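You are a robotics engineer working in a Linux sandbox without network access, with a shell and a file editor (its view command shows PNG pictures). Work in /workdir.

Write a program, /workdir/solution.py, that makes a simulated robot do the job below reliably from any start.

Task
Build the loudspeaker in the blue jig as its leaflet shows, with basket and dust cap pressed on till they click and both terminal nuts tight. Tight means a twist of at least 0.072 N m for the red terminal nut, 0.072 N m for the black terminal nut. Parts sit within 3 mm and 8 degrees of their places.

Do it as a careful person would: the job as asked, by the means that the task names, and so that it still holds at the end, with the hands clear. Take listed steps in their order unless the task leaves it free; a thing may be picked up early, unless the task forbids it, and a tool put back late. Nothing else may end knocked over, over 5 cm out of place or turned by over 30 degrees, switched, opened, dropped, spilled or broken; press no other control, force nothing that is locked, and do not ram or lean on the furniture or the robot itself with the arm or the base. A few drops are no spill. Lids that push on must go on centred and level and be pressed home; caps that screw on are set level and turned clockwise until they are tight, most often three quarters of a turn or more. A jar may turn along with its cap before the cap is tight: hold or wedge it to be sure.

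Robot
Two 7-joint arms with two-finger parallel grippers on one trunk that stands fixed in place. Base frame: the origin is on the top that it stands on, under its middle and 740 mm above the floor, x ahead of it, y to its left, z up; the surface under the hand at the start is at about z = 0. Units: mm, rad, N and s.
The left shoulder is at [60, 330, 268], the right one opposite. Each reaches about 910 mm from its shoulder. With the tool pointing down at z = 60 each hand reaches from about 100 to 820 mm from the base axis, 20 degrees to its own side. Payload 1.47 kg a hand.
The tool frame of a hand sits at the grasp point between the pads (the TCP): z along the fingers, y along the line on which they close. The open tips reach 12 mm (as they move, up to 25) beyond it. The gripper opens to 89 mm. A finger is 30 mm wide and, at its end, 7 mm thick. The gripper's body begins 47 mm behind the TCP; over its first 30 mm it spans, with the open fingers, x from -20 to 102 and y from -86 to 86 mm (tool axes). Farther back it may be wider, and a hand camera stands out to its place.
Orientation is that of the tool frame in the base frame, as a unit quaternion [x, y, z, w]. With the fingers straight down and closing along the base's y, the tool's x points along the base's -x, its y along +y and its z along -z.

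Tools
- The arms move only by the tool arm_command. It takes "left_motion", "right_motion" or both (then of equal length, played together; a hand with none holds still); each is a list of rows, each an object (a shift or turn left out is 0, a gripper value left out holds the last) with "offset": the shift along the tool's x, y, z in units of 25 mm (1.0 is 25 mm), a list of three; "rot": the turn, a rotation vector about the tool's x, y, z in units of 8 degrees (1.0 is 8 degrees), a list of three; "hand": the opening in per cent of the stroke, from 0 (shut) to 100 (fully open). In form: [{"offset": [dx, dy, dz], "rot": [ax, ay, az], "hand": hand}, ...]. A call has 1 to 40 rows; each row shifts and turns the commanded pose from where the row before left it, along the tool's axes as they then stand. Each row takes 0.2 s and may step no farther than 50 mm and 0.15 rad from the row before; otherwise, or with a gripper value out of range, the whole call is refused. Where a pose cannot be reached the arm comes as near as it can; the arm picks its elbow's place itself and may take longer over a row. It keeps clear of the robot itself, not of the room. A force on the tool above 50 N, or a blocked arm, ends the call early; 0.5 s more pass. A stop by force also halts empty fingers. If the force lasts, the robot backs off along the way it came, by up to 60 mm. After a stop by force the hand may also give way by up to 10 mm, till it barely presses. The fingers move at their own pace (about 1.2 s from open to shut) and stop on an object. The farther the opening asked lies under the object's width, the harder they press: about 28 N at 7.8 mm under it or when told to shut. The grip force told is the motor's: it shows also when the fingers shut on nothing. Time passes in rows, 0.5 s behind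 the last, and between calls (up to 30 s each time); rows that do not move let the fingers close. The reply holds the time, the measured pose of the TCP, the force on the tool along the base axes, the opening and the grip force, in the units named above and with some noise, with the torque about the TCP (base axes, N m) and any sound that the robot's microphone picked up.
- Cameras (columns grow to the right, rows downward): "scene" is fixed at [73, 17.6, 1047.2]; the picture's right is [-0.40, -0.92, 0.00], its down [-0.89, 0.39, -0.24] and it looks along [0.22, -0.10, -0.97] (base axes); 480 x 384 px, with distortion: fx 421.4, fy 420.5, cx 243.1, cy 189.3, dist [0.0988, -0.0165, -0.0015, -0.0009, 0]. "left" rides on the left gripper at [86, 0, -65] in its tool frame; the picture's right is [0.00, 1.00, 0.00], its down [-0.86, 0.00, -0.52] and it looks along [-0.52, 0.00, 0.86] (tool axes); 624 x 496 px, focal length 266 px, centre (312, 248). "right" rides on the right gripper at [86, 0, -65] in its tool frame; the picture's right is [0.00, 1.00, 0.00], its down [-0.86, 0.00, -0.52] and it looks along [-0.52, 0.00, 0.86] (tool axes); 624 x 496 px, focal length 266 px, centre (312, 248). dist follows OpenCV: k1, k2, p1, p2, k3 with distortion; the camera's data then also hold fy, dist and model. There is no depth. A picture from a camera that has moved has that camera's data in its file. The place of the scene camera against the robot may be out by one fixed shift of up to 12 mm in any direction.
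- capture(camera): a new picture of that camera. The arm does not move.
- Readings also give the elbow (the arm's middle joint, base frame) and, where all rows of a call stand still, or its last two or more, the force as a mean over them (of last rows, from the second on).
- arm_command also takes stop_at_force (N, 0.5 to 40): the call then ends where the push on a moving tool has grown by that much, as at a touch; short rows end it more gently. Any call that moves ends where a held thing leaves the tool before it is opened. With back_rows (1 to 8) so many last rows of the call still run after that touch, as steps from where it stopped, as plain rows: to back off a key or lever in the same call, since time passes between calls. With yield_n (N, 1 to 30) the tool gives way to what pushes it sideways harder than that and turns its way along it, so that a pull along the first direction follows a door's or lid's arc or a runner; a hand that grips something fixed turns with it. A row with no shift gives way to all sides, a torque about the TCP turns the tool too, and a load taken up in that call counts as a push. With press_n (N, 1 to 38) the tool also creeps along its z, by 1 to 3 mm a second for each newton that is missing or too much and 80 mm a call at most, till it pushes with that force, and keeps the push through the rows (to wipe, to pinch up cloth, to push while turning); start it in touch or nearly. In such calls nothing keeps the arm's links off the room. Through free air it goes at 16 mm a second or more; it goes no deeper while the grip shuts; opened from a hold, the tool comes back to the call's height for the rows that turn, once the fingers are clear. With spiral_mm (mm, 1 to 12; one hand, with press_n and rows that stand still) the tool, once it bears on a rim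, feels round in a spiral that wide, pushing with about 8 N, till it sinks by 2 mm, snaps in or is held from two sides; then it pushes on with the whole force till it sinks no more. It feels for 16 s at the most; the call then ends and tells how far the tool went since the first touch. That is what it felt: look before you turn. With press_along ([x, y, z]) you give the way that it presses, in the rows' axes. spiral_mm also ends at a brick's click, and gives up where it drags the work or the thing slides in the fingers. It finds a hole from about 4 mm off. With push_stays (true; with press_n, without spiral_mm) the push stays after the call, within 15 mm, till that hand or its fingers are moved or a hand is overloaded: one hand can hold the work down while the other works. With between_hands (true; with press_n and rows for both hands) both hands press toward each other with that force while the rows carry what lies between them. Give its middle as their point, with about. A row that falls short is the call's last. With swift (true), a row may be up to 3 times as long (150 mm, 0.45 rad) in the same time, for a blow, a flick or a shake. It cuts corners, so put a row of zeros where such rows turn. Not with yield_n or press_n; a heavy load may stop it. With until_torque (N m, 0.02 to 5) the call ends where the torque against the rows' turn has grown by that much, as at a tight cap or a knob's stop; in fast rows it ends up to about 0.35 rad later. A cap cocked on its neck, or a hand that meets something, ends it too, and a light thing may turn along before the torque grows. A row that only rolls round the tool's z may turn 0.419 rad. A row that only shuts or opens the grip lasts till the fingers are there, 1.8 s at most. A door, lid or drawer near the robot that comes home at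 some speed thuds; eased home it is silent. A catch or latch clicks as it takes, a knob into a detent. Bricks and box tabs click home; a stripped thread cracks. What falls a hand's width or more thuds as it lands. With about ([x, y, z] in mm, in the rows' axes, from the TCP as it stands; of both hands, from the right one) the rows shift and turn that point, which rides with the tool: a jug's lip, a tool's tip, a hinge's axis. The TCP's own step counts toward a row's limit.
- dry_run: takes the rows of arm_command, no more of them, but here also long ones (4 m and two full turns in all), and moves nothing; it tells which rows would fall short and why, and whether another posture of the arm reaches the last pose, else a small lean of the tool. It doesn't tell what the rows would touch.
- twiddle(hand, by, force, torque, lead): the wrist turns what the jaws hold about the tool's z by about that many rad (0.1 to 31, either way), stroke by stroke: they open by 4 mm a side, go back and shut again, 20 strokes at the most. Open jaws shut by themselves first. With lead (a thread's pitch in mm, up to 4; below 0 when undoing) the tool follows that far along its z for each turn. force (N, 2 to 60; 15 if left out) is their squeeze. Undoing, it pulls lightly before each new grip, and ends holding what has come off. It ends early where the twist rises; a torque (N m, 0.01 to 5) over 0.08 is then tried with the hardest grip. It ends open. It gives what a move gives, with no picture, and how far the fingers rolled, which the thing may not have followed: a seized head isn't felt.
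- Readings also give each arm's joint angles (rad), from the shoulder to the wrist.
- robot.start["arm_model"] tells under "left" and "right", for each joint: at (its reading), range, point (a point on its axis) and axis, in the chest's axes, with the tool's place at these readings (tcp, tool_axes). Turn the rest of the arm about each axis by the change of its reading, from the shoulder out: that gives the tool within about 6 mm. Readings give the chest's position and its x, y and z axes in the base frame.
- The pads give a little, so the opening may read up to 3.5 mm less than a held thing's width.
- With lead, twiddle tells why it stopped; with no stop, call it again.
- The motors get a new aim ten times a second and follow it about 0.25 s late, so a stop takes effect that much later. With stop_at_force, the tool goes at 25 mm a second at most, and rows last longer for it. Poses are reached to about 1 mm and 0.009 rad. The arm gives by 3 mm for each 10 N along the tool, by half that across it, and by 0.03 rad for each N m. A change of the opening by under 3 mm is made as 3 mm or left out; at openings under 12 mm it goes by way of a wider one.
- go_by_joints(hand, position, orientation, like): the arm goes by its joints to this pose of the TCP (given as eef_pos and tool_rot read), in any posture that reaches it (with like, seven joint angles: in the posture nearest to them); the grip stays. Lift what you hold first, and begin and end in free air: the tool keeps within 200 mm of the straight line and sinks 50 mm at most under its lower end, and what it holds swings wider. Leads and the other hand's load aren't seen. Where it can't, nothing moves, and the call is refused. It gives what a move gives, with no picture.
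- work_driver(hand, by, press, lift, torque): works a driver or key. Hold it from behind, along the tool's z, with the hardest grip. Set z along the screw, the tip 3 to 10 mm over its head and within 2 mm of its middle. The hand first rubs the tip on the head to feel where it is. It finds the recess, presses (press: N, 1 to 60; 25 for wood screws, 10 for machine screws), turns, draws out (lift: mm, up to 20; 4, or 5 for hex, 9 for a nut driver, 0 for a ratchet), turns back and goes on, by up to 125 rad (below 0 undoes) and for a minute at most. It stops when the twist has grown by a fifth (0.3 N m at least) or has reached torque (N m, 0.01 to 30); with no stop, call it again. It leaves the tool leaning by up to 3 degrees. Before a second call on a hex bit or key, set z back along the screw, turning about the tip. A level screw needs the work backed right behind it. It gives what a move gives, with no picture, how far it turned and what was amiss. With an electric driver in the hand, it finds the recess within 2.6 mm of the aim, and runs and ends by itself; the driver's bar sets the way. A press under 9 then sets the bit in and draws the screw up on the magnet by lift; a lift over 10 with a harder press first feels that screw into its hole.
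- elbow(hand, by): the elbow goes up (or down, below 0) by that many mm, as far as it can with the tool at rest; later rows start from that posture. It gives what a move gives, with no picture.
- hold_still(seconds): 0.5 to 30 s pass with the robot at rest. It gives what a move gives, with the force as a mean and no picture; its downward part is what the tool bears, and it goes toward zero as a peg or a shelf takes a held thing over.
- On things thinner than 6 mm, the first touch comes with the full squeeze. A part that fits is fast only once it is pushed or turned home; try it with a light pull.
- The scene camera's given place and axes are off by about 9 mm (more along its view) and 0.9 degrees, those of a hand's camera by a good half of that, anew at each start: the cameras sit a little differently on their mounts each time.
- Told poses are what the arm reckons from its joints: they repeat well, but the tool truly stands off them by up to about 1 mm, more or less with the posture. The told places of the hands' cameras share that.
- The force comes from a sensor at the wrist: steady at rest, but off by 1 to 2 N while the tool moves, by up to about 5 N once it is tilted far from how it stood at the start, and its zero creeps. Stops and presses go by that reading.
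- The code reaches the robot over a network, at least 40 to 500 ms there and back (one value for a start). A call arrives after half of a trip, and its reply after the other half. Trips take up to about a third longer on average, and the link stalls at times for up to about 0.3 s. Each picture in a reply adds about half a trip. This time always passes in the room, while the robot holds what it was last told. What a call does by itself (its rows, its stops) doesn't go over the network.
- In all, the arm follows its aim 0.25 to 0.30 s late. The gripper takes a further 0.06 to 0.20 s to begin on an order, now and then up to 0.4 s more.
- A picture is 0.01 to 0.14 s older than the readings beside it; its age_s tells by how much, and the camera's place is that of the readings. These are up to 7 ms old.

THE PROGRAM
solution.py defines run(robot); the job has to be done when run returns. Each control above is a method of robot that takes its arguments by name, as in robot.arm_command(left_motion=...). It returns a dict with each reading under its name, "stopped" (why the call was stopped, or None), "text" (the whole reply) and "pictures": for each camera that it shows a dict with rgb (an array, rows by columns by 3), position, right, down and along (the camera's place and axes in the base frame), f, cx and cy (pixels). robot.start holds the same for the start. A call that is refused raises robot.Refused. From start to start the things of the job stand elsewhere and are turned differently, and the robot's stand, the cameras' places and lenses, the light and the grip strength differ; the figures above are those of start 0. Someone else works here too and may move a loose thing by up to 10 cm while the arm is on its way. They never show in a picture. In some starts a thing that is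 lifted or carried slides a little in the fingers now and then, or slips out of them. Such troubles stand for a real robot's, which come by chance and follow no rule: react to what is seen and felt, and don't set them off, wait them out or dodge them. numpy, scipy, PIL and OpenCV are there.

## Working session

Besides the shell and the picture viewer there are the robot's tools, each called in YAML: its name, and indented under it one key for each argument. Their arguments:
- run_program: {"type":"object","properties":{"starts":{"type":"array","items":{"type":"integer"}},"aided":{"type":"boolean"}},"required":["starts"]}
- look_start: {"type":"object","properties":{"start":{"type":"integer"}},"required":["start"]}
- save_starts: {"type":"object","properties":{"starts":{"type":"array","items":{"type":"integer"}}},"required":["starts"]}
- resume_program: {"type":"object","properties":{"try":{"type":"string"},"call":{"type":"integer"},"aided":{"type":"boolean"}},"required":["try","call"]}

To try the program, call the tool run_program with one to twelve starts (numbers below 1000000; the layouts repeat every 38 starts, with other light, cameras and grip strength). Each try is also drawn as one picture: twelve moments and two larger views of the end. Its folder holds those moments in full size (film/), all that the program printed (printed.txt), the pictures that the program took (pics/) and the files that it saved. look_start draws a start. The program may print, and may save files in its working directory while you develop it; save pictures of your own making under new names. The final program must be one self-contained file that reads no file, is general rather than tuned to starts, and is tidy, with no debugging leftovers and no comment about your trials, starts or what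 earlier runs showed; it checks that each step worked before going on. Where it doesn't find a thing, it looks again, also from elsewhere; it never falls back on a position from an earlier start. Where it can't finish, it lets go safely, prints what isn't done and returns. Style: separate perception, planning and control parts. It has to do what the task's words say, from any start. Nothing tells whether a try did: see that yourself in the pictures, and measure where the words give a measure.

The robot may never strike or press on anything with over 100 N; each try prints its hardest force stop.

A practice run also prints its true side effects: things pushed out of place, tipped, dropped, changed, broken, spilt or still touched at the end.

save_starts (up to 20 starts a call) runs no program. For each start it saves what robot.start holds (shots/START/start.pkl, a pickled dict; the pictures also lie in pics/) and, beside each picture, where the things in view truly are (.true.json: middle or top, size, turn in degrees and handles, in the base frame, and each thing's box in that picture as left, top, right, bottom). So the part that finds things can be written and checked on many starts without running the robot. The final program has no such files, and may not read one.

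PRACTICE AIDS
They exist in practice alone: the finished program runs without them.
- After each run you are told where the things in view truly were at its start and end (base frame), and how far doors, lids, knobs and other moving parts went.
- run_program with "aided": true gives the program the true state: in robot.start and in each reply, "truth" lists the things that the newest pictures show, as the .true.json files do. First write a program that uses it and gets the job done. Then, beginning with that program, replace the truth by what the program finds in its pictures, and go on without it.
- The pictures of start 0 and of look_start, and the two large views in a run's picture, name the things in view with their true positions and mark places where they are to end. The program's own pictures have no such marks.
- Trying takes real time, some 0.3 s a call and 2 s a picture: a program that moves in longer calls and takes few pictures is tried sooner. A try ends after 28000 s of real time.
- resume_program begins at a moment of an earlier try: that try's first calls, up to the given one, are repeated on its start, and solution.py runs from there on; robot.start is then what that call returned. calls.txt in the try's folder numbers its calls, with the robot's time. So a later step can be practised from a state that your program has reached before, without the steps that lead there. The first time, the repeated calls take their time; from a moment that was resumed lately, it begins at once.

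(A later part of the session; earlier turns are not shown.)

```bash
cd /workdir; wc runs/046_start124/*.txt; cat runs/046_start124/calls.txt | tail -8| cut -c1-300; cat dev/tail.py; cat src/i_looking.py; cat src/e_scene.py
```

```text
   57   228  1199 runs/046_start124/calls.txt
   57  1569 10452 runs/046_start124/log.txt
    0     0     0 runs/046_start124/printed.txt
  114  1797 11651 total
50 75.3 s arm_command
51 75.4 s capture
52 80.4 s go_by_joints
53 81.3 s arm_command
54 81.4 s capture
55 84.8 s go_by_joints
56 85.7 s arm_command
57 85.9 s capture


# ---- development wrapper
import pickle as _pk, time as _time, traceback as _tb
np.set_printoptions(suppress=True, linewidth=200)
_S=[];_N=[];_B=[]
def NOTE(tag,thing,views,others=()): _N.append((tag,thing.shape.name,thing.pose.copy(),[v.index for v in views],views[0].camera.mount.copy() if views else None,[(o.shape.name,o.pose.copy()) for o in others]))
_vi=Arm.view_in
def _view_in(self,reply):
    v=_vi(self,reply);p=dict(reply['pictures'][self.side],w=self.opening,tag='',truth=reply.get('truth'),call=self.robot.n);p['rgb']=cv2.imencode('.png',v.rgb)[1];v.index=len(_S);_S.append(p);return v
Arm.view_in=_view_in
_bi=Builder.__init__
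def _init(self,robot): _bi(self,robot);_B.append(self)
Builder.__init__=_init
def _state(b):
    T=lambda t:t and (t.shape.name,t.pose.copy());s=b.scene
    return dict(wall=s.wall,jig=T(s.jig),leaflet=T(s.leaflet),loose=[T(t) for t in s.loose],built=[T(s.built.get(k)) for k in STEPS],load=T(b.scene.load),mount=b.camera.mount,hue=b.camera.table_hue,bias=b.arm.bias,over=b.overreach,q=b.arm.posture)
def restore(b,st):
    SH={s.name:s for s in STOCK+[JIG,LEAFLET]};T=lambda t:t and Thing(SH[t[0]],t[1]);s=b.scene
    s.wall,s.jig,s.leaflet,s.loose,s.built=st['wall'],T(st['jig']),T(st['leaflet']),[T(t) for t in st['loose']],{k:T(t) for k,t in zip(STEPS,st['built']) if t}
    b.scene.load=st['load'] and Load(SH[st['load'][0]],st['load'][1],GRIPS[SH[st['load'][0]]][0].width);b.camera.mount=st['mount'];b.camera.table_hue=st['hue'];b.arm.bias=st['bias'];b.overreach=st['over']
class _Spy:
    def __init__(s,r): s.r=r;s.start=r.start;s.Refused=r.Refused;s.n=0;s.f=open('log.txt','w');s.states={}
    def __getattr__(s,name):
        def call(**k):
            if _B: s.states[s.n]=_state(_B[-1])
            a={x:(y if not x.endswith('motion') else (len(y),{p:np.round(q,3).tolist() for p,q in y[0].items()})) for x,y in k.items() if x not in('orientation',)}
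            a={x:(np.round(y,2).tolist() if x in('position','like') else y) for x,y in a.items()}
            try: r=getattr(s.r,name)(**k)
            except s.Refused as e: print('REFUSED',name,a,e,file=s.f,flush=True);print('  REFUSED',name,e);raise
            s.n+=1;extra=[l for l in r['text'].split('\n') if not re.match(r'(left_|right_|chest|t:|picture)',l)]
            print(s.n,name,a,'->',*[r.get(x) for x in('t','right_eef_pos','right_contact_force','right_torque','right_width','right_finger_force','right_joint angles')],extra,file=s.f,flush=True) if name!='capture' else print(s.n,'capture',len(_S),file=s.f)
            return r
        return call
_run=run;_print=print
def run(robot):
    global print
    spy=_Spy(robot)
    def print(*a,file=None,**k):
        if file is None:
            _print('#',*a,file=spy.f,flush=True)
            if str(a[0]).startswith('  '): return
        _print(*a,file=file,**k)
    try: (globals().get('experiment') or _run)(spy)
    finally:
        _pk.dump(dict(shots=_S,notes=_N,states=spy.states),open('rec.pkl','wb'));_print('cpu',round(_time.process_time()))
# ======================================================================================
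# Control: looking
# ======================================================================================


class Observer:
    """Takes the right hand's camera about, to keep the scene up to date.

    `views` are the pictures since anything was last moved, and `lost` is a thing that is no longer where it was.
    """

    def __init__(self, robot):
        self.robot, self.scene = robot, Scene()
        self.arm = Arm(robot, 'right', self.scene)
        self.planner, self.camera = self.arm.planner, self.arm.camera
        self.views, self.lost = [], None

    def look(self):
        self.views.append(self.arm.look())
        return self.views[-1]

    def look_from(self, poses, count=None):
        """Takes a picture from each pose that the arm gets to, or from the first few."""
        views = []
        for pose in poses:
            try:
                self.arm.travel(pose)
            except Trouble:
                continue
            views.append(self.look())
            if len(views) == count:
                break
        return views

    def survey(self, area, count):
        self.arm.set_opening(FULL_OPENING)
        return self.look_from(survey_poses(self.planner, self.camera, area, self.views, count, self.arm.posture))

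    def look_at(self, thing, eyes=()):
        poses = viewpoints(self.planner, self.camera, thing, self.arm.hand, eyes, self.arm.posture)
        return self.look_from(itertools.islice(poses, 6), 1)

    def park_left_arm(self):
        left, parked = Arm(self.robot, 'left', self.scene), tool_pose((470, 480, 400), 20)
        left.swing(parked, left.planner.chain.postures(parked[None])[0][0])

    def explore(self):
        """Finds the wall, the jig, the leaflet and the parts."""
        scene = self.scene
        self.views.append(self.arm.view_in(self.robot.start))
        scene.wall = find_wall(self.views, scene) + 15
        self.find_jig()
        scene.leaflet = find_leaflet(scene.jig, self.views)
        self.survey(scene.area(), 9)
        scene.wall -= 150
        scene.wall = find_wall(self.views, scene) + 2
        scene.leaflet = find_leaflet(scene.jig, self.views)
        scene.discover(self.views, scene.area())
        upright = [thing for thing in scene.things() if thing.shape not in (CONE, CONE_STAND, GASKET)]
        calibrate(self.camera, upright, self.views, (3, 2, 1.5))
        if scene.missing():
            self.survey(scene.area(), 6)
            scene.discover(self.views, scene.area())

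    def find_jig(self):
        """Finds the jig, and looks at it from all round to learn where the camera sits on the hand."""
        scene = self.scene
        area = np.array([[100, scene.wall + 150], [560, scene.wall + 600]])
        for _ in range(5):
            self.survey(area, 2)
            scene.jig = jig = find_jig(self.views, scene, area)
            if jig:
                outward = heading(jig.place[:2] - RIGHT_COLUMN.at)
                sides = (-130, 115), (-60, 140), (10, 115), (80, 140), (150, 115)
                views = self.look_from(tool_pose(carry(jig.pose, (-24, 0, height)), outward + yaw)
                                       for yaw, height in sides)
                align_with_readings(self.camera, self.views)
                scene.jig = calibrate_on_jig(self.camera, jig, views, self.views)
            if scene.jig:
                return
        raise Trouble('the jig was not found')

    def lose(self, thing):
        """Notes that a thing has gone from its place."""
        if thing in self.scene.loose:
            self.scene.loose.remove(thing)
        self.scene.disturbed.add(thing.shape)
        self.views, self.lost = [], thing

    def take_stock(self, area, stray=None):
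        """Brings the scene up to date in an area. A stray shape is sought in any pose."""
        self.scene.forget_moved(self.views)
        self.scene.discover(self.views, area)
        if stray in self.scene.missing() and self.views:
            middle = np.r_[area.mean(0), 0]
            views = sorted(self.views, key=lambda view: length(view.eye - middle))[:int(np.ptp(area[:, 0]) / 38)]
            self.scene.discover_stray(stray, views, area, open_seats(self.scene, stray))

    def find_lost(self):
        """Looks round the place where a thing was lost."""
        scene, thing, self.lost = self.scene, self.lost, None
        area = scene.area(thing.middle, 150)
        self.survey(area, 2)
        self.take_stock(area)
        if thing.shape in scene.missing():
            self.survey(area, 2)
            for _ in range(3):
                self.look_at(Thing(MAGNET, shift(*thing.middle[:2], 40)), [view.eye for view in self.views[4:]])
            self.take_stock(area, thing.shape)

    def locate(self, thing, views):
        """Measures a loose thing in some close views, and checks that all round it is as it was."""
        scene, others = self.scene, self.scene.around(thing)
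        fitted, match = scene.measure(thing, views)
        print('  locate', thing.shape, step_between(thing.pose, fitted.pose).round(1), fitted.place.round(1), round(match, 2))  # DEV
        NOTE('locate', fitted, views, others)  # DEV
        if match > (FAINT_MATCH if thing.shape is GASKET else GOOD_MATCH):
            thing.pose = fitted.pose
        elif best_views(thing, views, scene, others, 1):
            self.lose(thing)
            raise Trouble(f'the {thing.shape} is not where it was')
        for other in scene.forget_moved(views[-1:], thing):
            self.lose(other)
            raise Trouble(f'the {other.shape} is not where it was')


STOCK = [POLE_PLATE, COPPER_RING, MAGNET, TOP_PLATE, BASKET, *COLLARS.values(), *NUTS.values(), SPIDER, CONE,
         DUST_CAP, *[GASKET] * 4, CONE_STAND]
TALL = (CONE, BASKET, JIG)


class Scene:
    """What is known of the room and of the things in it: those that lie loose, are built in (by step) or are held."""

    TABLE_BACK, KIT_WIDTH = -50.0, 800.0

    def __init__(self):
        self.wall, self.jig, self.leaflet = -1100.0, None, None
        self.loose, self.built, self.load = [], {}, None
        self.disturbed = set()

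    @property
    def front(self):
        """The x of the wall ahead, which the leaflet stands against."""
        return self.leaflet.place[0] + 205 if self.leaflet else 630.0

    def area(self, middle=None, reach=0.0):
        """Two corners of the table that the kit lies on, or of the part of it round a place."""
        corners = np.array([[self.TABLE_BACK, self.wall], [self.front, self.wall + self.KIT_WIDTH]])
        if middle is None:
            return corners
        return np.clip([middle[:2] - reach, middle[:2] + reach], corners[0], corners[1] + [0, 100])

    def furniture(self, wary=True):
        """What the arm must keep off. Until the leaflet is found, being wary adds all places where it might stand."""
        blocks = [Box('wall', (-1000, -2000, -100), (2000, self.wall, 2000)),
                  Box('wall', (self.front, -2000, -100), (2000, 2000, 2000)), *LEFT_ARM_PARKED, *MAST]
        if self.leaflet:
            pose, half = self.leaflet.pose, 211
        elif wary:
            pose, half = shift(self.jig.place[0] + 130 if self.jig else 400), 1500
        else:
            return blocks
        return [*blocks, Box('paper', (-1, -half, -200), (328, half, 2), pose @ turn(y=-54))]

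    def in_sight(self, sight, points):
        """Whether neither the fingers, nor the room, nor the robot's base hide some points."""
        seen = sight.shows(points, 2)
        for block in self.furniture(wary=False) + [RIGHT_COLUMN, RIGHT_FOOT]:
            seen[seen] = ~block.hides(sight.eye, points[seen], 0)
        return seen

    def things(self):
        return [thing for thing in [self.jig, *self.parts()] if thing]

    def parts(self):
        return [*self.built.values(), *self.loose]

    def around(self, thing):
        """The other things that may hide some of a thing."""
        return [other for other in self.things() if other is not thing
                and apart(other.pose, thing.pose) < other.shape.radius + thing.shape.radius + 2 * other.shape.height]

    def overhanging(self, thing, floor):
        """The loose things that reach over a thing, above some height."""
        plan = cKDTree(thing.skin()[:, :2])
        return [other for other in self.loose if other is not thing and other.shape is not CONE_STAND
                and (plan.query(other.skin()[other.skin()[:, 2] > floor, :2])[0] < 4).any()]

    def missing(self):
        return list(Counter(STOCK) - Counter(thing.shape for thing in [*self.parts(), self.load] if thing))

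    def forget_moved(self, views, kept=None):
        """Forgets the loose things that some new views no longer show in their places, and gives them."""
        moved = []
        for thing in [thing for thing in self.loose if thing is not kept]:
            others = self.around(thing)
            near = [view for view in best_views(thing, views, self, others, 2) if length(view.eye - thing.middle) < 360]
            if near and paint_match(thing, near, others) < 0.5 and examine(thing, near, self, others)[1] < 0.3:
                print('  forget', thing.shape, thing.place.round())  # DEV
                NOTE('forget', thing, near, others)  # DEV
                self.loose.remove(thing)
                moved.append(thing)
        return moved

    def discover(self, views, area):
        """Looks in some views for the things that are missing; first for those that may hide others."""
        for tall in (True, False):
            shapes = [shape for shape in self.missing() if (shape in TALL) == tall]
            if not shapes:
                continue
            chart = Chart(views, self, *area, [thing for thing in self.things() if thing.shape in (CONE, BASKET)])
            matches = []
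            for shape in shapes:
                count = 3 + 2 * STOCK.count(shape)
                for thing in cone_candidates(chart, self) if shape is CONE else chart.candidates(shape, count):
                    hiders = [other for other in self.around(thing) if other.shape in TALL]
                    matches.append(examine(thing, views, self, hiders, 4, *leeway(thing)))
            self.admit(matches)

    def discover_stray(self, shape, views, area, guesses=()):
        """Looks in some views for a part that has fallen: at some likely poses, and then anywhere in an area."""
        for candidates in ([Thing(shape, pose) for pose in guesses], stray_candidates(shape, views, self, area)):
            if shape in self.missing():
                self.admit([examine(thing, views, self, self.around(thing), 3, 3, 12) for thing in candidates])

    def measure(self, thing, views):
        """Fits a loose thing to some close views. One that may have fallen is tried in each way that it could rest."""
        guesses = resting_poses(thing)
        if thing.shape in self.disturbed and thing.shape not in (*REVERSIBLE, *TALL):
            guesses += [guess.turned_over() for guess in guesses]
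        fits = [examine(guess, views, self, self.around(thing), 4, *leeway(guess)) for guess in guesses]
        if len(fits) > 1: print('  either way', *[np.round([tilt_of(t.pose), t.lowest, m], 2) for t, m in fits])  # DEV
        return max(fits, key=lambda fit: plausibility(*fit, views, self.around(thing)))

    def has_room_for(self, thing):
        blocks = [*self.furniture(wary=False), RIGHT_FOOT, RIGHT_COLUMN]
        return (all((block.distance(thing.skin()) < -3).mean() < 0.15 for block in blocks)
                and thing.lowest > -9 and not any(map(thing.overlaps, self.parts())))

    def admit(self, matches):
        """Takes in the missing things that match the pictures best."""
        for thing, match in sorted(matches, key=lambda pair: -pair[1]):
            if match > GOOD_MATCH and thing.shape in self.missing() and self.has_room_for(thing):
                self.loose.append(simplest(thing))
                print('  found', thing.shape, thing.place.round(), round(tilt_of(thing.pose)), round(match, 2))  # DEV


def simplest(thing):
    """The same thing: top up if its faces are alike, with its y level if it is round, and flat if it seems to lie so."""
    if thing.shape in REVERSIBLE and thing.pose[2, 2] < 0:
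        thing = thing.turned_over()
    thing = Thing(thing.shape, thing.pose @ turn(z=thing.shape.round * heading(thing.pose[2])))
    level = Thing(thing.shape, flat(*thing.middle[:2], 0, 0 if thing.shape.round else yaw_of(thing.pose)))
    if thing.shape is CONE or length(thing.pose[2, :2]) > 0.14 or thing.highest > thing.shape.height + 2.5:
        return thing
    return level if thing.pose[2, 2] > 0 else level.turned_over()


def levelled(thing, height):
    """The pose of a nearly upright thing, if it is known to stand level at some height."""
    return flat(*thing.middle[:2], height, yaw_of(thing.pose))


def leeway(thing):
    """By how much the height and the tilt of a loose thing may differ from what is expected."""
    lies_flat = thing.shape is not CONE and length(thing.pose[2, :2]) < 1e-3 and thing.lowest < 3
    return (0.5, 0.0) if lies_flat else (4.0, 6.0)
```

```bash
cd /workdir; cat src/h_arm.py src/j_handling.py src/k_task.py
```

```text
# ======================================================================================
# Control: the arm
# ======================================================================================

TOUCH = 5.0


class Trouble(Exception):
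    """A step did not go as planned."""


class NoWay(Trouble):
    """The arm cannot get to a pose."""


class Mishap(Exception):
    """Something went wrong that another try will not mend."""


class Arm:
    """One arm and its camera. Its poses are given as the camera's pictures reckon them.

    `aim` is the pose last asked for, and `entry` is where the hand's last journey through free air ended.
    """

    def __init__(self, robot, side, scene):
        self.robot, self.side, self.reply = robot, side, robot.start
        self.planner = Planner(Chain(robot.start, side), scene)
        self.camera = Camera(robot.start['pictures'][side])
        self.bias, self.heard = np.zeros(3), ''
        self.aim = self.entry = self.pose

    def reading(self, name):
        return np.array(self.reply[f'{self.side}_{name}'], float)

    @property
    def pose(self):
        pose = shift(*self.reading('eef_pos') + self.bias)
        pose[:3, :3] = Rotation.from_quat(self.reading('tool_rot')).as_matrix()
        return pose

    @property
    def posture(self):
        return self.reading('joint angles')

    @property
    def opening(self):
        return float(self.reading('width'))

    @property
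    def hand(self):
        return Hand(self.opening, self.planner.scene.load)

    def view_in(self, reply):
        return View(reply['pictures'][self.side], self.camera, self.opening, self.reading('eef_pos'))

    def look(self):
        """Takes a picture once the arm has come to rest."""
        self.play([{}], self.aim)
        view = self.view_in(self.robot.capture(camera=self.side))
        change = (view.tool - self.pose)[:3, 3]
        self.bias, self.aim = self.bias + change, shift(*change) @ self.aim
        return view

    def bearing(self):
        """The upward force on the hand at rest."""
        self.play([{}] * 4, self.aim)
        return self.reading('contact_force')[2]

    def order(self, control, aim, **arguments):
        """Calls a control that leads to an aim (None if it is not known). Gives the reason if it was stopped."""
        try:
            self.reply = control(**arguments)
        except self.robot.Refused as refusal:
            raise NoWay(f'a move was refused: {refusal}') from None
        self.heard += str(self.reply.get('heard', ''))
        self.aim = self.pose if aim is None or self.reply['stopped'] else aim
        return self.reply['stopped']

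    def play(self, rows, aim=None, **options):
        return self.order(self.robot.arm_command, aim, **{f'{self.side}_motion': rows}, **options)

    def line(self, pose, stride=30.0, opening=None, **options):
        """Goes straight to a pose. Gives the reason if it was stopped."""
        start, step = self.aim, step_between(self.aim, pose)
        count = min(int(max(length(step[:3]) / stride, length(step[3:]) / 7)) + 1, 40)
        axes = [nudged(start, step * row / count)[:3, :3] for row in range(count)]
        rows = [{'offset': (step[:3] @ turned / count / 25).tolist(), 'rot': (step[3:] @ turned / count / 8).tolist()}
                for turned in axes]
        if opening:
            rows[0]['hand'] = 100 * opening / FULL_OPENING
        stopped = self.play(rows, pose, **options)
        if stopped and "on the row's line" in stopped:
            way = unit(step[:3])
            self.aim = shift(*way * (way @ (self.pose - pose)[:3, 3])) @ pose
        return stopped

    def glide(self, pose, stride=30.0, **options):
        """Goes straight to a pose, where nothing should be in the way."""
        for _ in range(2):
            stopped = self.line(pose, stride, **options)
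            if stopped and (self.planner.scene.load or 'left the tool' not in stopped):
                raise Trouble(stopped.split(';')[0])
            if length((self.pose - pose)[:3, 3]) < 3:
                return
            self.aim = self.pose
        raise Trouble('the hand fell short')

    def rise(self, least=0.0):
        """Lifts the hand, with what it holds, clear of whatever lies on the table."""
        self.glide(hover_over(self.aim, self.hand, UP, least), 15)

    def back_out(self):
        """Takes the hand back the way that it came in."""
        self.glide(shift(*(self.entry - self.aim)[:3, 3]) @ self.aim, 15)
        self.rise()

    def set_opening(self, opening):
        return self.play([{'hand': float(np.clip(100 * opening / FULL_OPENING, 0, 100))}], self.aim)

    def swing(self, pose, posture):
        stopped = self.order(self.robot.go_by_joints, pose, hand=self.side, position=(pose[:3, 3] - self.bias).tolist(),
                             orientation=Rotation.from_matrix(pose[:3, :3]).as_quat().tolist(), like=posture.tolist())
        self.entry = self.aim
        if stopped:
            raise Trouble(stopped.split(';')[0])

    def travel(self, pose, posture=None):
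        """Goes to a pose in free air, around whatever is in the way."""
        if posture is None:
            postures, found = self.planner.postures([[pose]])
            if not found[0]:
                raise NoWay('a pose is out of reach')
            posture = postures[0, 0]
        stop = None
        for attempt in range(3):
            route = self.planner.route(self.posture, posture, self.hand, barred=stop)
            if not route:
                break
            with contextlib.suppress(NoWay):
                for stop in route:
                    self.swing(pose if stop is route[-1] else self.planner.chain.tools(stop[None])[0], stop)
                return
            if attempt == 1:
                self.glide(self.planner.sidestep(self.posture, self.hand) @ self.aim)
        raise NoWay('there is no clear way for the arm')


# ======================================================================================
# Control: handling loose parts
# ======================================================================================


class Handler(Observer):
    """Picks parts up and sets them down.

    `overreach` is how much farther the fingertips reach than modelled, and `failed` are the grasps that went wrong.
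    """

    def __init__(self, robot):
        super().__init__(robot)
        self.overreach, self.failed = 0.0, []

    def feel_table(self):
        """Touches the table, to learn how far the fingertips reach as the camera reckons it."""
        arm, spots = self.arm, free_spots(self.scene, MAGNET, self.scene.jig.place)
        ways = (way for spot in spots for way in reaches_down(self.planner, spot, range(0, 360, 30), 20, arm.posture))
        arm.set_opening(20)
        way = self.head_for(ways, 'touch the table')
        arm.glide(shift(z=7) @ way.pose, stop_at_force=TOUCH)
        if not arm.line(shift(z=-7) @ way.pose, 1.0, stop_at_force=4):
            raise Trouble('the table was not felt')
        self.overreach = arm.pose[2, 3] - way.pose[2, 3]
        arm.glide(way.hover)

    def search(self, shape):
        """Gives a loose part, after looking again from elsewhere while one like it is missing."""
        scene = self.scene
        for look_again in (self.look_all_over, self.look_under_cone, self.look_round_jig, self.look_all_over):
            if shape in scene.missing():
                look_again(shape)
        known = [thing for thing in scene.loose if thing.shape is shape]
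        if not known:
            raise Trouble(f'the {shape} was not found')
        return max(known, key=lambda thing: thing.place[2] > 20)

    def look_all_over(self, shape):
        area = self.scene.area(self.scene.jig.place, 1000)
        self.survey(area, 8)
        self.take_stock(area, shape)

    def look_under_cone(self, shape):
        for cone in [thing for thing in self.scene.loose if thing.shape is CONE]:
            area = self.scene.area(cone.middle, 120)
            self.clear_away([cone], [Thing(CONE, cone.pose)])
            self.survey(area, 3)
            self.take_stock(area, shape)

    def look_round_jig(self, shape):
        jig = self.scene.jig
        self.look_from(low_viewpoints(self.planner, self.camera, jig, self.arm.hand))
        self.take_stock(self.scene.area(jig.place, 160), shape)

    def clear_away(self, things, waiting):
        """Moves some things away from others, which wait for their turn."""
        for thing in things:
            print(f'Moving the {thing.shape} out of the way.')
            self.take(thing, waiting=waiting)
            self.set_aside([other.middle for other in waiting])

    def open_ways(self, ways):
        """Yields the ways that are unlike those that have failed, and that the arm has a route to."""
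        cut_off = []
        for way in ways:
            if (all(length(step_between(way.pose, pose)) > 22 for pose in self.failed)
                    and all(length((way.posture - posture) * JOINT_COSTS) > 0.7 for posture in cut_off)):
                if self.planner.route(self.arm.posture, way.posture, Hand(way.opening, self.scene.load)):
                    yield way
                else:
                    cut_off.append(way.posture)

    def head_for(self, ways, purpose):
        """Goes to the start of the first of some ways that the arm gets to. Gives that way."""
        for way in itertools.islice(self.open_ways(ways), 6):
            try:
                self.arm.travel(way.hover, way.posture)
                return way
            except NoWay:
                self.failed.append(way.pose)
        self.failed = []
        raise Trouble(f'there is no way to {purpose}')

    def free(self, thing, waiting):
        """Makes a thing fit to be taken, by moving its neighbours or by drawing it into the open. Gives the thing."""
        planner, scene, start = self.planner, self.scene, self.arm.posture
        for attempt in range(6):
            movable = [other for other in scene.loose if other.shape in GRIPS and other not in (thing, *waiting)]
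            in_the_way = [other for other in scene.overhanging(thing, thing.highest) if other in movable]
            if not in_the_way:
                grasp = next(self.open_ways(grasps(planner, thing, start)), None)
                will_do = grasp and (grasp.easy or attempt > 3)
                drag = None if will_do else next(self.open_ways(drags(planner, thing, start)), None)
                if drag:
                    thing = self.drag(thing, drag)
                    continue
                if grasp:
                    return thing
                in_the_way = (blockers(planner, self.open_ways(grasps(planner, thing, start, movable)), movable)
                              or blockers(planner, drags(planner, thing, start, movable), movable))
            if not in_the_way:
                break
            self.clear_away(in_the_way, [*waiting, thing])
        self.failed = []
        scene.loose.sort(key=lambda other: other is thing)
        views = self.look_at(thing)
        self.locate(thing, views + self.look_at(thing, [view.eye for view in views]))
        raise Trouble(f'there is no way to take the {thing.shape}')

    def approach(self, thing, way):
        """Goes to the start of a way to a thing and measures the thing. Gives the pose that the way now leads to."""
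        arm, hold = self.arm, inverse(way.pose) @ thing.pose
        arm.set_opening(way.opening)
        views = self.look_at(thing, [carry(way.hover, self.camera.mount[:3, 3])])
        self.failed.append(way.pose)
        arm.travel(way.hover, way.posture)
        self.failed.pop()
        self.locate(thing, views + [self.look()])
        return thing.pose @ inverse(hold) @ shift(z=-self.overreach)

    def drag(self, thing, way):
        """Draws a thing over the table with the fingertips. Gives it as it is found afterwards."""
        arm, pull = self.arm, shift(*(way.path[-1] - way.hover)[:3, 3])
        pose = self.approach(thing, way)
        if length(step_between(way.pose, pose)[3:]) > 4:
            return thing
        print(f'Drawing the {thing.shape} into the open.')
        self.failed.append(way.pose)
        self.lose(thing)
        arm.glide(shift(z=6) @ pose, stop_at_force=TOUCH)
        if arm.line(shift(z=-3) @ pose, 0.5, stop_at_force=3):
            arm.line(shift(z=-1) @ arm.aim)
        print('  drag', pull[:2, 3].round(), pose[:3, 1:3].T.round(1).tolist(), step_between(pose, arm.pose).round(1), arm.reading('contact_force'))  # DEV
        arm.line(pull @ arm.aim, 4, stop_at_force=12)
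        print('  drag', step_between(pose, arm.pose).round(1), arm.reading('contact_force'), arm.reply['stopped'])  # DEV
        arm.line(shift(z=5) @ arm.aim)
        arm.glide(shift(*(way.hover - way.pose)[:3, 3]) @ arm.aim, 15)
        self.find_lost()
        self.search(thing.shape)
        alike = [other for other in self.scene.loose if other.shape is thing.shape]
        return min(alike, key=lambda other: apart(other.pose, pull @ thing.pose))

    def choose_grasp(self, thing, suits):
        """The best grasp of a thing, if possible one that suits; and whether it does."""
        options = self.open_ways(grasps(self.planner, thing, self.arm.posture))
        best = next(options)
        for grasp in itertools.takewhile(lambda grasp: suits and grasp.square, itertools.chain([best], options)):
            if suits(Load(thing.shape, inverse(grasp.pose) @ thing.pose, grasp.width)):
                return grasp, True
        return best, False

    def take(self, thing, suits=None, waiting=()):
        """Picks up a loose thing, if it can in a way that suits. Tells whether it does."""
        arm, scene = self.arm, self.scene
        for _ in range(3):
            thing = self.free(thing, waiting)
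            grasp, suited = self.choose_grasp(thing, suits)
            pose = self.approach(thing, grasp)
            if length(step_between(grasp.pose, pose)[3:]) < 4:
                break
        else:
            raise Trouble(f'it is not clear how the {thing.shape} lies')
        self.failed.append(pose)
        self.lose(thing)
        suited = self.reach_in(pose) and suited
        arm.set_opening(0)
        scene.load = Load(thing.shape, inverse(arm.pose) @ thing.pose, grasp.width)
        scene.load.pose[1, 3] = carry(inverse(pose), thing.place)[1]
        print('  down', thing.shape, 'lean', grasp.lean, grasp.width, arm.opening, suited, step_between(pose, arm.pose).round(1))  # DEV
        self.feel_load()
        self.measure_grip()
        self.failed.pop()
        arm.glide(hover_over(shift(*(grasp.hover - grasp.pose)[:3, 3]) @ pose, arm.hand, UP, 0), 15)
        self.feel_load()
        return suited

    def reach_in(self, pose):
        """Brings the fingers round a thing. Tells if they got all the way; a thing that lies askew stops them early."""
        arm = self.arm
        try:
            arm.glide(pose, stop_at_force=TOUCH)
< truncated lines 331-370 >
....arm.aim[2, 3])

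    def set_aside(self, shunned=()):
        """Sets the held part down where it is easy to take, away from some places."""
        arm, scene, load = self.arm, self.scene, self.scene.load
        spots = list(itertools.islice(free_spots(scene, load.shape, arm.pose[:3, 3], shunned), 10))
        way = self.head_for(settings_down(self.planner, load, spots, arm.posture), f'put the {load.shape} down')
        doubt = 5.0 if self.load_has_slid() else 1.5
        thing = Thing(load.shape, way.pose @ load.pose)
        if not arm.line(shift(z=doubt + 3.5) @ way.pose, stop_at_force=TOUCH):
            arm.line(shift(z=-doubt) @ way.pose, 1.0, stop_at_force=3)
        print('  aside', way.pose[:3, 3].round(), round(tilt_of(thing.pose)), step_between(way.pose, arm.pose).round(1))  # DEV
        self.feel_load()
        self.release(way)
        scene.loose.insert(0, thing)
        if tilt_of(thing.pose) > 1:
            self.lose(thing)
            self.find_lost()


# ======================================================================================
# Control: the job
# ======================================================================================

ATTEMPTS = 12
HARDEST_PRESS = 42.0
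TIGHT = 0.13
NUT_PITCH = 0.8


class Builder(Handler):
    """Builds the loudspeaker with the right hand."""

    def __init__(self, robot):
        super().__init__(robot)
        self.done = set()

    def inspect(self, step, heights):
        """Checks that a part sits on its seat, at one of some heights above it. Measures it and the basket anew."""
        scene, thing = self.scene, self.scene.built[step]
        views = [self.look()]
        for _ in range(3):
            views += self.look_at(thing, [view.eye for view in views])
            for basket in [part for part in scene.built.values() if part.shape is BASKET and part is not thing]:
                fitted, support = refine(basket, views, scene.around(basket), 3, 1, 1)
                basket.pose = levelled(fitted, basket.place[2]) if support > GOOD_MATCH else basket.pose
                print('  basket', step_between(scene.jig.pose, fitted.pose).round(1), round(support, 2))  # DEV
            for seat in [shift(z=height) @ seat_of(scene, step) for height in heights]:
                guess = Thing(step.shape, seat)
                fitted, support = refine(guess, views, scene.around(thing), 3, 2, 2, (5, 3, 2, 1.5, 1.5))
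                print('  built', thing.shape, step_between(seat, fitted.pose).round(1), round(support, 2), sits(fitted, seat))  # DEV
                NOTE('built', fitted, views, scene.around(thing))  # DEV
                if support > (FAINT_MATCH if step.shape is DUST_CAP else GOOD_MATCH) and sits(fitted, seat):
                    thing.pose = levelled(fitted, fitted.place[2] if step.shape in NUTS.values() else seat[2, 3])
                    return True
        return False

    def confirm(self, step, heights, fast=False):
        """Makes sure that a part sits on its seat. If it does not, it counts as loose again, unless it is fast."""
        if not self.inspect(step, heights) and not fast:
            self.done.discard(step)
            self.lose(self.scene.built.pop(step))
            raise Trouble(f'the {step.shape} does not sit right')

    def fit(self, step):
        """Brings a part to its seat, unless it has fallen into it."""
        scene, seat = self.scene, shift(z=step.proud) @ seat_of(self.scene, step)
        goal = Thing(step.shape, seat)
        in_the_way = [thing for thing in scene.overhanging(goal, seat[2, 3] - 4) if thing.shape is not step.shape]
        self.clear_away(in_the_way, [goal])
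        thing, self.arm.heard = self.search(step.shape), ''
        if sits(thing, shift(z=step.rest) @ seat_of(scene, step)):
            scene.loose.remove(thing)
        else:
            self.place(thing, step, seat)
        scene.built[step] = goal

    def place(self, thing, step, seat):
        """Puts a part on its seat. If its grip does not suit or it has slid, it is set down and taken anew."""
        seats = [shift(z=1.5) @ seat @ spin for spin in (ALL_ROUND if step.shape.round else ALL_ROUND[:1])]
        lower = self.insert if step.central or step.shape is GASKET else self.slip_on

        def ways_for(load, least=0.3):
            return placings(self.planner, load, seats, self.arm.posture, least)

        for limit in (0.9, 1.0, 1.1, 1.2, 1.4, 1.6):
            if self.take(thing, ways_for):
                way = self.head_for(ways_for(self.scene.load, -0.5), f'fit the {step.shape}')
                if not self.load_has_slid(limit):
                    self.arm.heard = ''
                    lower(step, shift(z=-1.5) @ way.pose)
                    self.release(way)
                    return
                print(f'The {step.shape} has slid in the fingers.')
            self.set_aside()
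            thing = self.search(step.shape)
        raise Trouble(f'no grip suits the {step.shape}')

    def insert(self, step, pose):
        """Lowers the hand to a pose. If the part catches on an edge, feels round for the way in.

        A part that clicks is on its seat even if the hand stands too high.
        """
        arm, end = self.arm, shift(z=-1.5 if step.central else 0.2) @ pose
        arm.glide(shift(z=step.mouth + 5) @ pose, stop_at_force=TOUCH)
        for _ in range(2):
            arm.line(shift(z=arm.aim[2, 3] - end[2, 3] + 2) @ end)
            arm.line(end, 1.5, stop_at_force=TOUCH if step.central else 3)
            print('  seat', step_between(pose, arm.pose).round(1), arm.reading('contact_force'), bool(arm.reply['stopped']))  # DEV
            self.feel_load()
            if arm.pose[2, 3] - pose[2, 3] < 1.4 or clicked(arm.heard):
                return
        if step.central:
            arm.play([{}] * 2, press_n=6, spiral_mm=4)
            print('  spiral', step_between(pose, arm.pose).round(1), arm.reading('contact_force'))  # DEV
        if arm.pose[2, 3] - pose[2, 3] > 2.5 and not clicked(arm.heard):
            raise Trouble(f'the {step.shape} does not go in')

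    def slip_on(self, step, pose):
        """Lowers the held part over its stud, trying spots round about while it stands on the stud's tip.

        The work tips under a light push, so depth proves nothing. Eased back, a part that is on stops bearing on the
        work while it is still below the tip; or it draws the work up with it.
        """
        arm, mouth = self.arm, shift(z=step.mouth - step.proud) @ pose
        arm.glide(shift(z=7) @ mouth, stop_at_force=TOUCH)
        zero = arm.bearing()
        for side in (0 * UP, 0 * UP, *1.2 * toward(np.arange(0.0, 360, 60))):
            arm.line(shift(*side[:2], 3) @ mouth)
            arm.line(shift(*side[:2], -5.5) @ mouth, 1.5, stop_at_force=TOUCH)
            print('  stud', step_between(mouth, arm.pose).round(1)[:3], arm.reading('contact_force'), zero, bool(arm.reply['stopped']))  # DEV
            self.feel_load()
            while arm.aim[2, 3] < mouth[2, 3] + 2:
                arm.line(shift(z=1.5) @ arm.aim)
                if arm.bearing() - zero < (0.45 if arm.aim[2, 3] < mouth[2, 3] - 2 else -1.2):
                    print('  on', step_between(mouth, arm.pose).round(1)[:3], arm.reading('contact_force'))  # DEV
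                    arm.line(shift(*side) @ pose, 1.5, stop_at_force=TOUCH)
                    return
                print('  eased', step_between(mouth, arm.pose).round(1)[:3], arm.reading('contact_force'))  # DEV
        raise Trouble(f'the {step.shape} does not go on its stud')

    def press_home(self, thing):
        """Presses on a part with the fingertips, straight down and ever harder, until it clicks.

        The load spreads open fingers a little. The opening asked follows that, or they would jerk back.
        """
        arm, (opening, height) = self.arm, PRESS_SPOTS[thing.shape]
        yaws = heading(thing.place - self.planner.chain.shoulder) + np.array([0, 25, -25, 180])
        arm.set_opening(opening)
        ways = reaches_down(self.planner, thing.place + (height + 4) * UP, yaws, opening, arm.posture, [thing])
        pose = shift(z=self.overreach) @ self.head_for(ways, f'press on the {thing.shape}').pose
        arm.glide(pose, stop_at_force=TOUCH)
        zero = arm.reading('contact_force')
        arm.line(shift(z=-5) @ arm.aim, 0.25)
        for _ in range(25):
            force = arm.reading('contact_force') - zero
            print('  press', step_between(pose, arm.pose).round(1)[:3], force.round(1), arm.opening, arm.heard)  # DEV
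            if clicked(arm.heard) or force[2] > HARDEST_PRESS:
                break
            sideways = 0.7 * (pose - arm.pose)[:3, 3] + 0.1 * force
            arm.line(shift(*sideways[:2], -1.5) @ arm.aim, 0.5, opening and arm.opening)
        arm.line(pose, 3, opening and (opening + arm.opening) / 2)
        arm.rise(30)
        if not clicked(arm.heard):
            raise Trouble(f'the {thing.shape} did not click')

    def screw_down(self, step):
        """Runs a nut down its stud stroke by stroke, and tightens it."""
        arm, nut, grip = self.arm, self.scene.built[step], GRIPS[step.shape][0]
        seat = seat_of(self.scene, step)[:3, 3]
        tips = np.r_[(seat + nut.place)[:2] / 2, seat[2] + grip.height]
        ways = reaches_down(self.planner, tips, range(0, 360, 15), grip.width + 7, arm.posture, [nut], 1.0)
        arm.set_opening(grip.width + 7)
        way = self.head_for(sorted(ways, key=lambda way: way.posture[6]), f'turn the {nut.shape}')
        sweep = min(270.0, np.degrees(self.planner.chain.high[6] - way.posture[6]) - 5)
        stroke = [{'rot': [0, 0, sweep / 30 / 8], 'offset': [0, 0, 1.0 / 30 / 25]}] * 30
        snug = False
        for count in range(20):
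            arm.glide(shift(z=max(nut.place[2] - seat[2], 0) / 2 + self.overreach) @ way.pose, stop_at_force=TOUCH)
            arm.set_opening(0)
            self.feel_nut(nut)
            tight = snug and self.tighten()
            snug = not snug and arm.play(stroke, until_torque=0.06, **({'press_n': 3} if count % 10 == 0 else {}))
            print('  stroke', round(sweep), step_between(way.pose, arm.pose).round(1), arm.reading('contact_force'), arm.reading('torque')[2], bool(snug), arm.heard)  # DEV
            self.feel_nut(nut)
            nut.pose = shift(z=-NUT_PITCH * sweep / 360) @ nut.pose
            arm.set_opening(grip.width + 4.5)
            arm.rise(14)
            if tight:
                return
            arm.set_opening(way.opening)
            arm.swing(way.hover, way.posture)
        raise Trouble(f'the {nut.shape} does not get tight')

    def feel_nut(self, nut):
        """Checks that the fingers hold a nut. If they do not, lets go and checks that the work is still in the jig."""
        arm, width = self.arm, GRIPS[nut.shape][0].width
        if abs(arm.opening - width) > 3:
            arm.set_opening(FULL_OPENING if arm.opening > width else width)
            arm.rise(30)
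            if not self.inspect(BASKET_STEP, [0]):
                self.done.discard(BASKET_STEP)
                raise Mishap('the work no longer sits in the jig')
            raise Trouble(f'the fingers missed the {nut.shape}')

    def tighten(self):
        """Turns the held nut on in small steps, until the wrist at rest feels that it is tight. Tells if it is."""
        arm = self.arm
        twists = [arm.reading('torque')[2]]
        while len(twists) < 24 and min(twists[-2:]) < TIGHT:
            arm.line(arm.aim @ turn(z=3))
            twists.append(arm.reading('torque')[2])
        print('  twists', np.array(twists))  # DEV
        return min(twists[-2:]) >= TIGHT

    def do(self, step):
        """Carries out a step, or what is left of it."""
        print('  ---', step.shape, self.arm.reply['t'], self.robot.n)  # DEV
        if step not in self.scene.built:
            self.fit(step)
            self.confirm(step, [0 if clicked(self.arm.heard) else step.rest], fast=clicked(self.arm.heard))
        elif step.shape is not BASKET:
            self.confirm(step, {step.rest, step.rest / 2, 0})
        if step.shape in PRESS_SPOTS:
            self.press_home(self.scene.built[step])
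        elif step.shape in NUTS.values():
            self.screw_down(step)
        if not step.rest or self.inspect(step, [0]):
            self.done.add(step)

    def check_over(self):
        """Looks at the finished work, and fits anew any gasket segment that has moved since it was laid."""
        for step in [step for step in STEPS[:-1] if step.shape is GASKET]:
            self.persist(self.do, step)
        if not self.inspect(BASKET_STEP, [0]):
            self.done.discard(BASKET_STEP)

    def persist(self, action, *arguments):
        """Tries an action several times, and puts things in order between the tries."""
        for attempt in range(ATTEMPTS):
            try:
                if attempt:
                    self.empty_hand()
                if self.lost:
                    self.find_lost()
                return action(*arguments)
            except (Trouble, ValueError, IndexError, cv2.error) as trouble:
                print(f'Trouble: {trouble}.')
                if not isinstance(trouble, Trouble): print(_tb.format_exc())  # DEV
                if 'was not found' in str(trouble) and attempt > 3: break  # DEV
        raise Mishap('too many tries failed')

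    def empty_hand(self):
        """Sets down what the hand still holds, or notes that it has dropped it, and lifts the hand."""
        arm, scene = self.arm, self.scene
        if self.holds():
            arm.back_out()
            self.set_aside()
            return
        if scene.load:
            self.lose(Thing(scene.load.shape, arm.pose @ scene.load.pose))
        elif arm.reading('finger_force') > 5:
            arm.set_opening(arm.opening + 5)
        scene.load = None
        arm.back_out()

    def withdraw(self):
        self.empty_hand()
        self.arm.travel(tool_pose(self.scene.jig.place * [0, 1, 0] + [340, 0, 260], 0))


def clicked(sounds):
    return bool(re.search('snap|click', sounds))


def run(robot):
    builder = Builder(robot)
    try:
        builder.park_left_arm()
        builder.explore()
        builder.persist(builder.feel_table)
        print('  prepared', builder.scene.missing(), round(builder.overreach, 1), builder.arm.bias.round(1), step_between(CAMERA_MOUNT, builder.camera.mount).round(1))  # DEV
        for step in STEPS:
            builder.persist(builder.do, step)
        builder.check_over()
    except (Trouble, Mishap) as trouble:
        print(f'Giving up: {trouble}.')
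    try:
        if builder.scene.jig:
            builder.persist(builder.withdraw)
    except Mishap:
        print('The hand could not be taken clear.')
    not_done = [step.shape.name for step in STEPS if step not in builder.done]
    print('Not done: ' + ', '.join(not_done) if not_done else 'The loudspeaker is built.')
```

```bash
cd /workdir; ls runs/046_start124/pics | head -50; cat runs/046_start124/pics/$(ls runs/046_start124/pics | grep json | tail -1) | head -50; grep -c capture runs/046_start124/calls.txt; grep capture runs/046_start124/log.txt | tr '\n' ' '; grep -n -m3 found runs/046_start123/log.txt; free -g; nproc; cat dev/off.py
```

```text
000_left.json
000_left.png
000_right.json
000_right.png
000_scene.json
000_scene.png
006_right.json
006_right.png
009_right.json
009_right.png
013_right.json
013_right.png
016_right.json
016_right.png
020_right.json
020_right.png
023_right.json
023_right.png
027_right.json
027_right.png
033_right.json
033_right.png
037_right.json
037_right.png
043_right.json
043_right.png
047_right.json
047_right.png
053_right.json
053_right.png
057_right.json
057_right.png
062_right.json
062_right.png
066_right.json
066_right.png
070_right.json
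070_right.png
{"position": [60.2, -231.5, 364.4], "right": [-0.9664, 0.2573, -0.0027], "down": [0.2186, 0.8265, 0.5189], "along": [0.1357, 0.5007, -0.8549], "f": 266.4, "cx": 312.0, "cy": 248.0, "age_s": 0.129}16
5 capture 1 8 capture 2 11 capture 3 14 capture 4 17 capture 5 20 capture 6 23 capture 7 28 capture 8 31 capture 9 36 capture 10 39 capture 11 44 capture 12 47 capture 13 51 capture 14 54 capture 15 61:#   found cone [ 201. -288.    0.] 0 0.78
62:#   found basket [462.  68.   0.] 0 0.67
63:#   found red collar [295. -92.  -0.] 0 0.89
               total        used        free      shared  buff/cache   available
Mem:               3           0           3           0           0           3
Swap:              0           0           0
2
import glob,pickle,json,time,sys,os
exec(''.join(open(f).read() for f in sorted(glob.glob('/workdir/src/*.py'))))
np.set_printoptions(precision=2,suppress=True,linewidth=170)
def draw(view,thing,others=(),size=300,pad=10,label=''):
    o=Outline.of(thing,view,others);uv=view.project(carry(thing.pose,o.points));al=view.project(thing.skin())
    lo=np.clip(al.min(0)-pad,0,[600,470]).astype(int);hi=np.clip(al.max(0)+pad,lo+16,[624,496]).astype(int)
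    z=min(size/(hi-lo));im=cv2.resize(view.rgb[lo[1]:hi[1],lo[0]:hi[0],::-1],None,fx=z,fy=z,interpolation=cv2.INTER_CUBIC)
    im=(255*(im/255.)**.75).astype(np.uint8)
    for q,w in zip(uv,o.weights): cv2.circle(im,tuple(((q-lo+.5)*z).astype(int)),1 if w==1 and size>250 else 0,(0,255,0) if w==1 else (255,0,255),-1)
    im=im[::-1,::-1].copy();cv2.putText(im,label,(2,12),0,.42,(0,255,255),1);return im
def tile(ims,n,name='/workdir/v/a.jpg'):
    h=max(i.shape[0] for i in ims);w=max(i.shape[1] for i in ims)
    o=np.zeros((h*((len(ims)+n-1)//n),w*n,3),np.uint8)
    for k,i in enumerate(ims): o[k//n*h:k//n*h+i.shape[0],k%n*w:k%n*w+i.shape[1]]=i
    cv2.imwrite(name,o,[1,90])
NAMES={'pole plate':POLE_PLATE,'copper ring':COPPER_RING,'ring magnet':MAGNET,'top plate':TOP_PLATE,'speaker basket':BASKET,'red terminal collar':COLLARS['red'],'black terminal collar':COLLARS['black'],'red terminal nut':NUTS['red'],'black terminal nut':NUTS['black'],'yellow spider':SPIDER,'speaker cone':CONE,'dust cap':DUST_CAP,'gasket segment':GASKET,'cone stand':CONE_STAND,'loudspeaker leaflet':LEAFLET}
def true_thing(t):
    sh=NAMES.get(t['name'])
    if sh is None: return None
    x,y,z=t['centre'];P=flat(x,y,t['foot_top_z'][0] if not t['tilt'] else 0,t['yaw']+90)
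    P=P@shift({BASKET:13,GASKET:6,LEAFLET:-96.5}.get(sh,0));th=Thing(sh,P);th.tilt=t['tilt'];return th
def truth_of(k):
    T={}
    for c in ('scene','right','left'):
        for t in json.load(open(f'/workdir/shots/{k%38}/pics/000_{c}.true.json'))['things']: T[(t['name'],tuple(t['centre']))]=t
    return list(T.values())
def load(d):
    S=pickle.load(open(d+'/shots.pkl','rb'));cam=Camera(S[0]);V=[View(s,cam,s['w'],None) for s in S];T={}
    for s,v in zip(S,V):
        v.tag=s['tag']
        for t in s.get('truth') or []: T[(t['name'],tuple(t['centre']))]=t
    for t in truth_of(int(d.split('start')[-1])): T[(t['name'],tuple(t['centre']))]=t
    return V,cam,list(T.values())
DS=sorted(glob.glob('/workdir/runs/011_*'))+['/workdir/runs/010_start3','/workdir/runs/010_start25']
def loadc(d):
    V,cam,T=load(d);sc=Scene();cam.mount,jp=pickle.load(open('/workdir/dev/cal.pkl','rb'))[d];sc.jig=Thing(JIG,jp);sc.wall=jp[1,3]-360
    th=[x for x in map(true_thing,T) if x];return V,cam,th,sc
SH={s.name:s for s in STOCK+[JIG,LEAFLET]}
class Rec:
    def __init__(s,d):
        s.d=d=sorted(glob.glob(f'/workdir/runs/{d}'))[-1];s.__dict__.update(pickle.load(open(d+'/rec.pkl','rb')));s.last=s.states[max(s.states)]
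        s.cam=Camera(s.shots[0]);s.cam.mount=s.last['mount'];s.cam.table_hue=s.last['hue'];s.c={};s.k=int(d.split('start')[-1].split('_')[0])
    def v(s,i):
        if i not in s.c: p=s.shots[i];s.c[i]=View(dict(p,rgb=cv2.imdecode(p['rgb'],1)),s.cam,p['w'],None);s.c[i].index=i
        return s.c[i]
    def V(s,r): return [s.v(i) for i in r]
    def scene(s,n=None):
        st=s.states[n] if n is not None else s.last;T=lambda t:t and Thing(SH[t[0]],t[1]);c=Scene()
        c.wall,c.jig,c.leaflet,c.loose,c.built=st['wall'],T(st['jig']),T(st['leaflet']),[T(t) for t in st['loose']],{k:T(t) for k,t in zip(STEPS,st['built']) if t};return c
    def planner(s,n=None): return Planner(Chain(pickle.load(open(f'/workdir/shots/{s.k%38}/start.pkl','rb')),'right'),s.scene(n))
    def show(s,sel=lambda tag,name:True,n=6,size=300,pad=14):
        tile([draw(s.v(i),Thing(SH[name],pose),[Thing(SH[a],b) for a,b in o],size,pad,f'{i} {tag} {name}') for tag,name,pose,vs,m,o in s.notes if sel(tag,name) for i in vs],n)
    def pics(s,r,n=4,f=.6):
        ims=[cv2.resize(s.v(i).rgb[::-1,::-1,::-1],None,fx=f,fy=f,interpolation=cv2.INTER_AREA) for i in r]
        for i,im in zip(r,ims): cv2.putText(im,str(i),(2,14),0,.5,(0,255,255),1)
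        tile(ims,n)
def layout(k):
    T=truth_of(k);th=[x for x in map(true_thing,T) if x];sc=Scene()
    L=[t for t in T if t['name']=='loudspeaker leaflet']
    if not L: return None,None
    x,y,_=L[0]['centre'];sc.jig=Thing(JIG,flat(x-254,y));sc.wall=y-360
    sc.leaflet=[t for t in th if t.shape is LEAFLET][0];sc.loose=[t for t in th if t.shape is not LEAFLET]
    return sc,Planner(Chain(pickle.load(open(f'/workdir/shots/{k%38}/start.pkl','rb')),'right'),sc)
def NOTE(*a): pass
JIGS=pickle.load(open('/workdir/dev/jigs.pkl','rb'))
def layout(k):
    T=truth_of(k);th=[x for x in map(true_thing,T) if x];sc=Scene();x,y=np.ravel(JIGS[k])[:2]
    sc.jig=Thing(JIG,flat(x,y));sc.wall=y-360
    L=[t for t in th if t.shape is LEAFLET];sc.leaflet=L[0] if L else Thing(LEAFLET,shift(x+157,y));sc.loose=[t for t in th if t.shape is not LEAFLET]
    return sc,Planner(Chain(pickle.load(open(f'/workdir/shots/{k%38}/start.pkl','rb')),'right'),sc)
```

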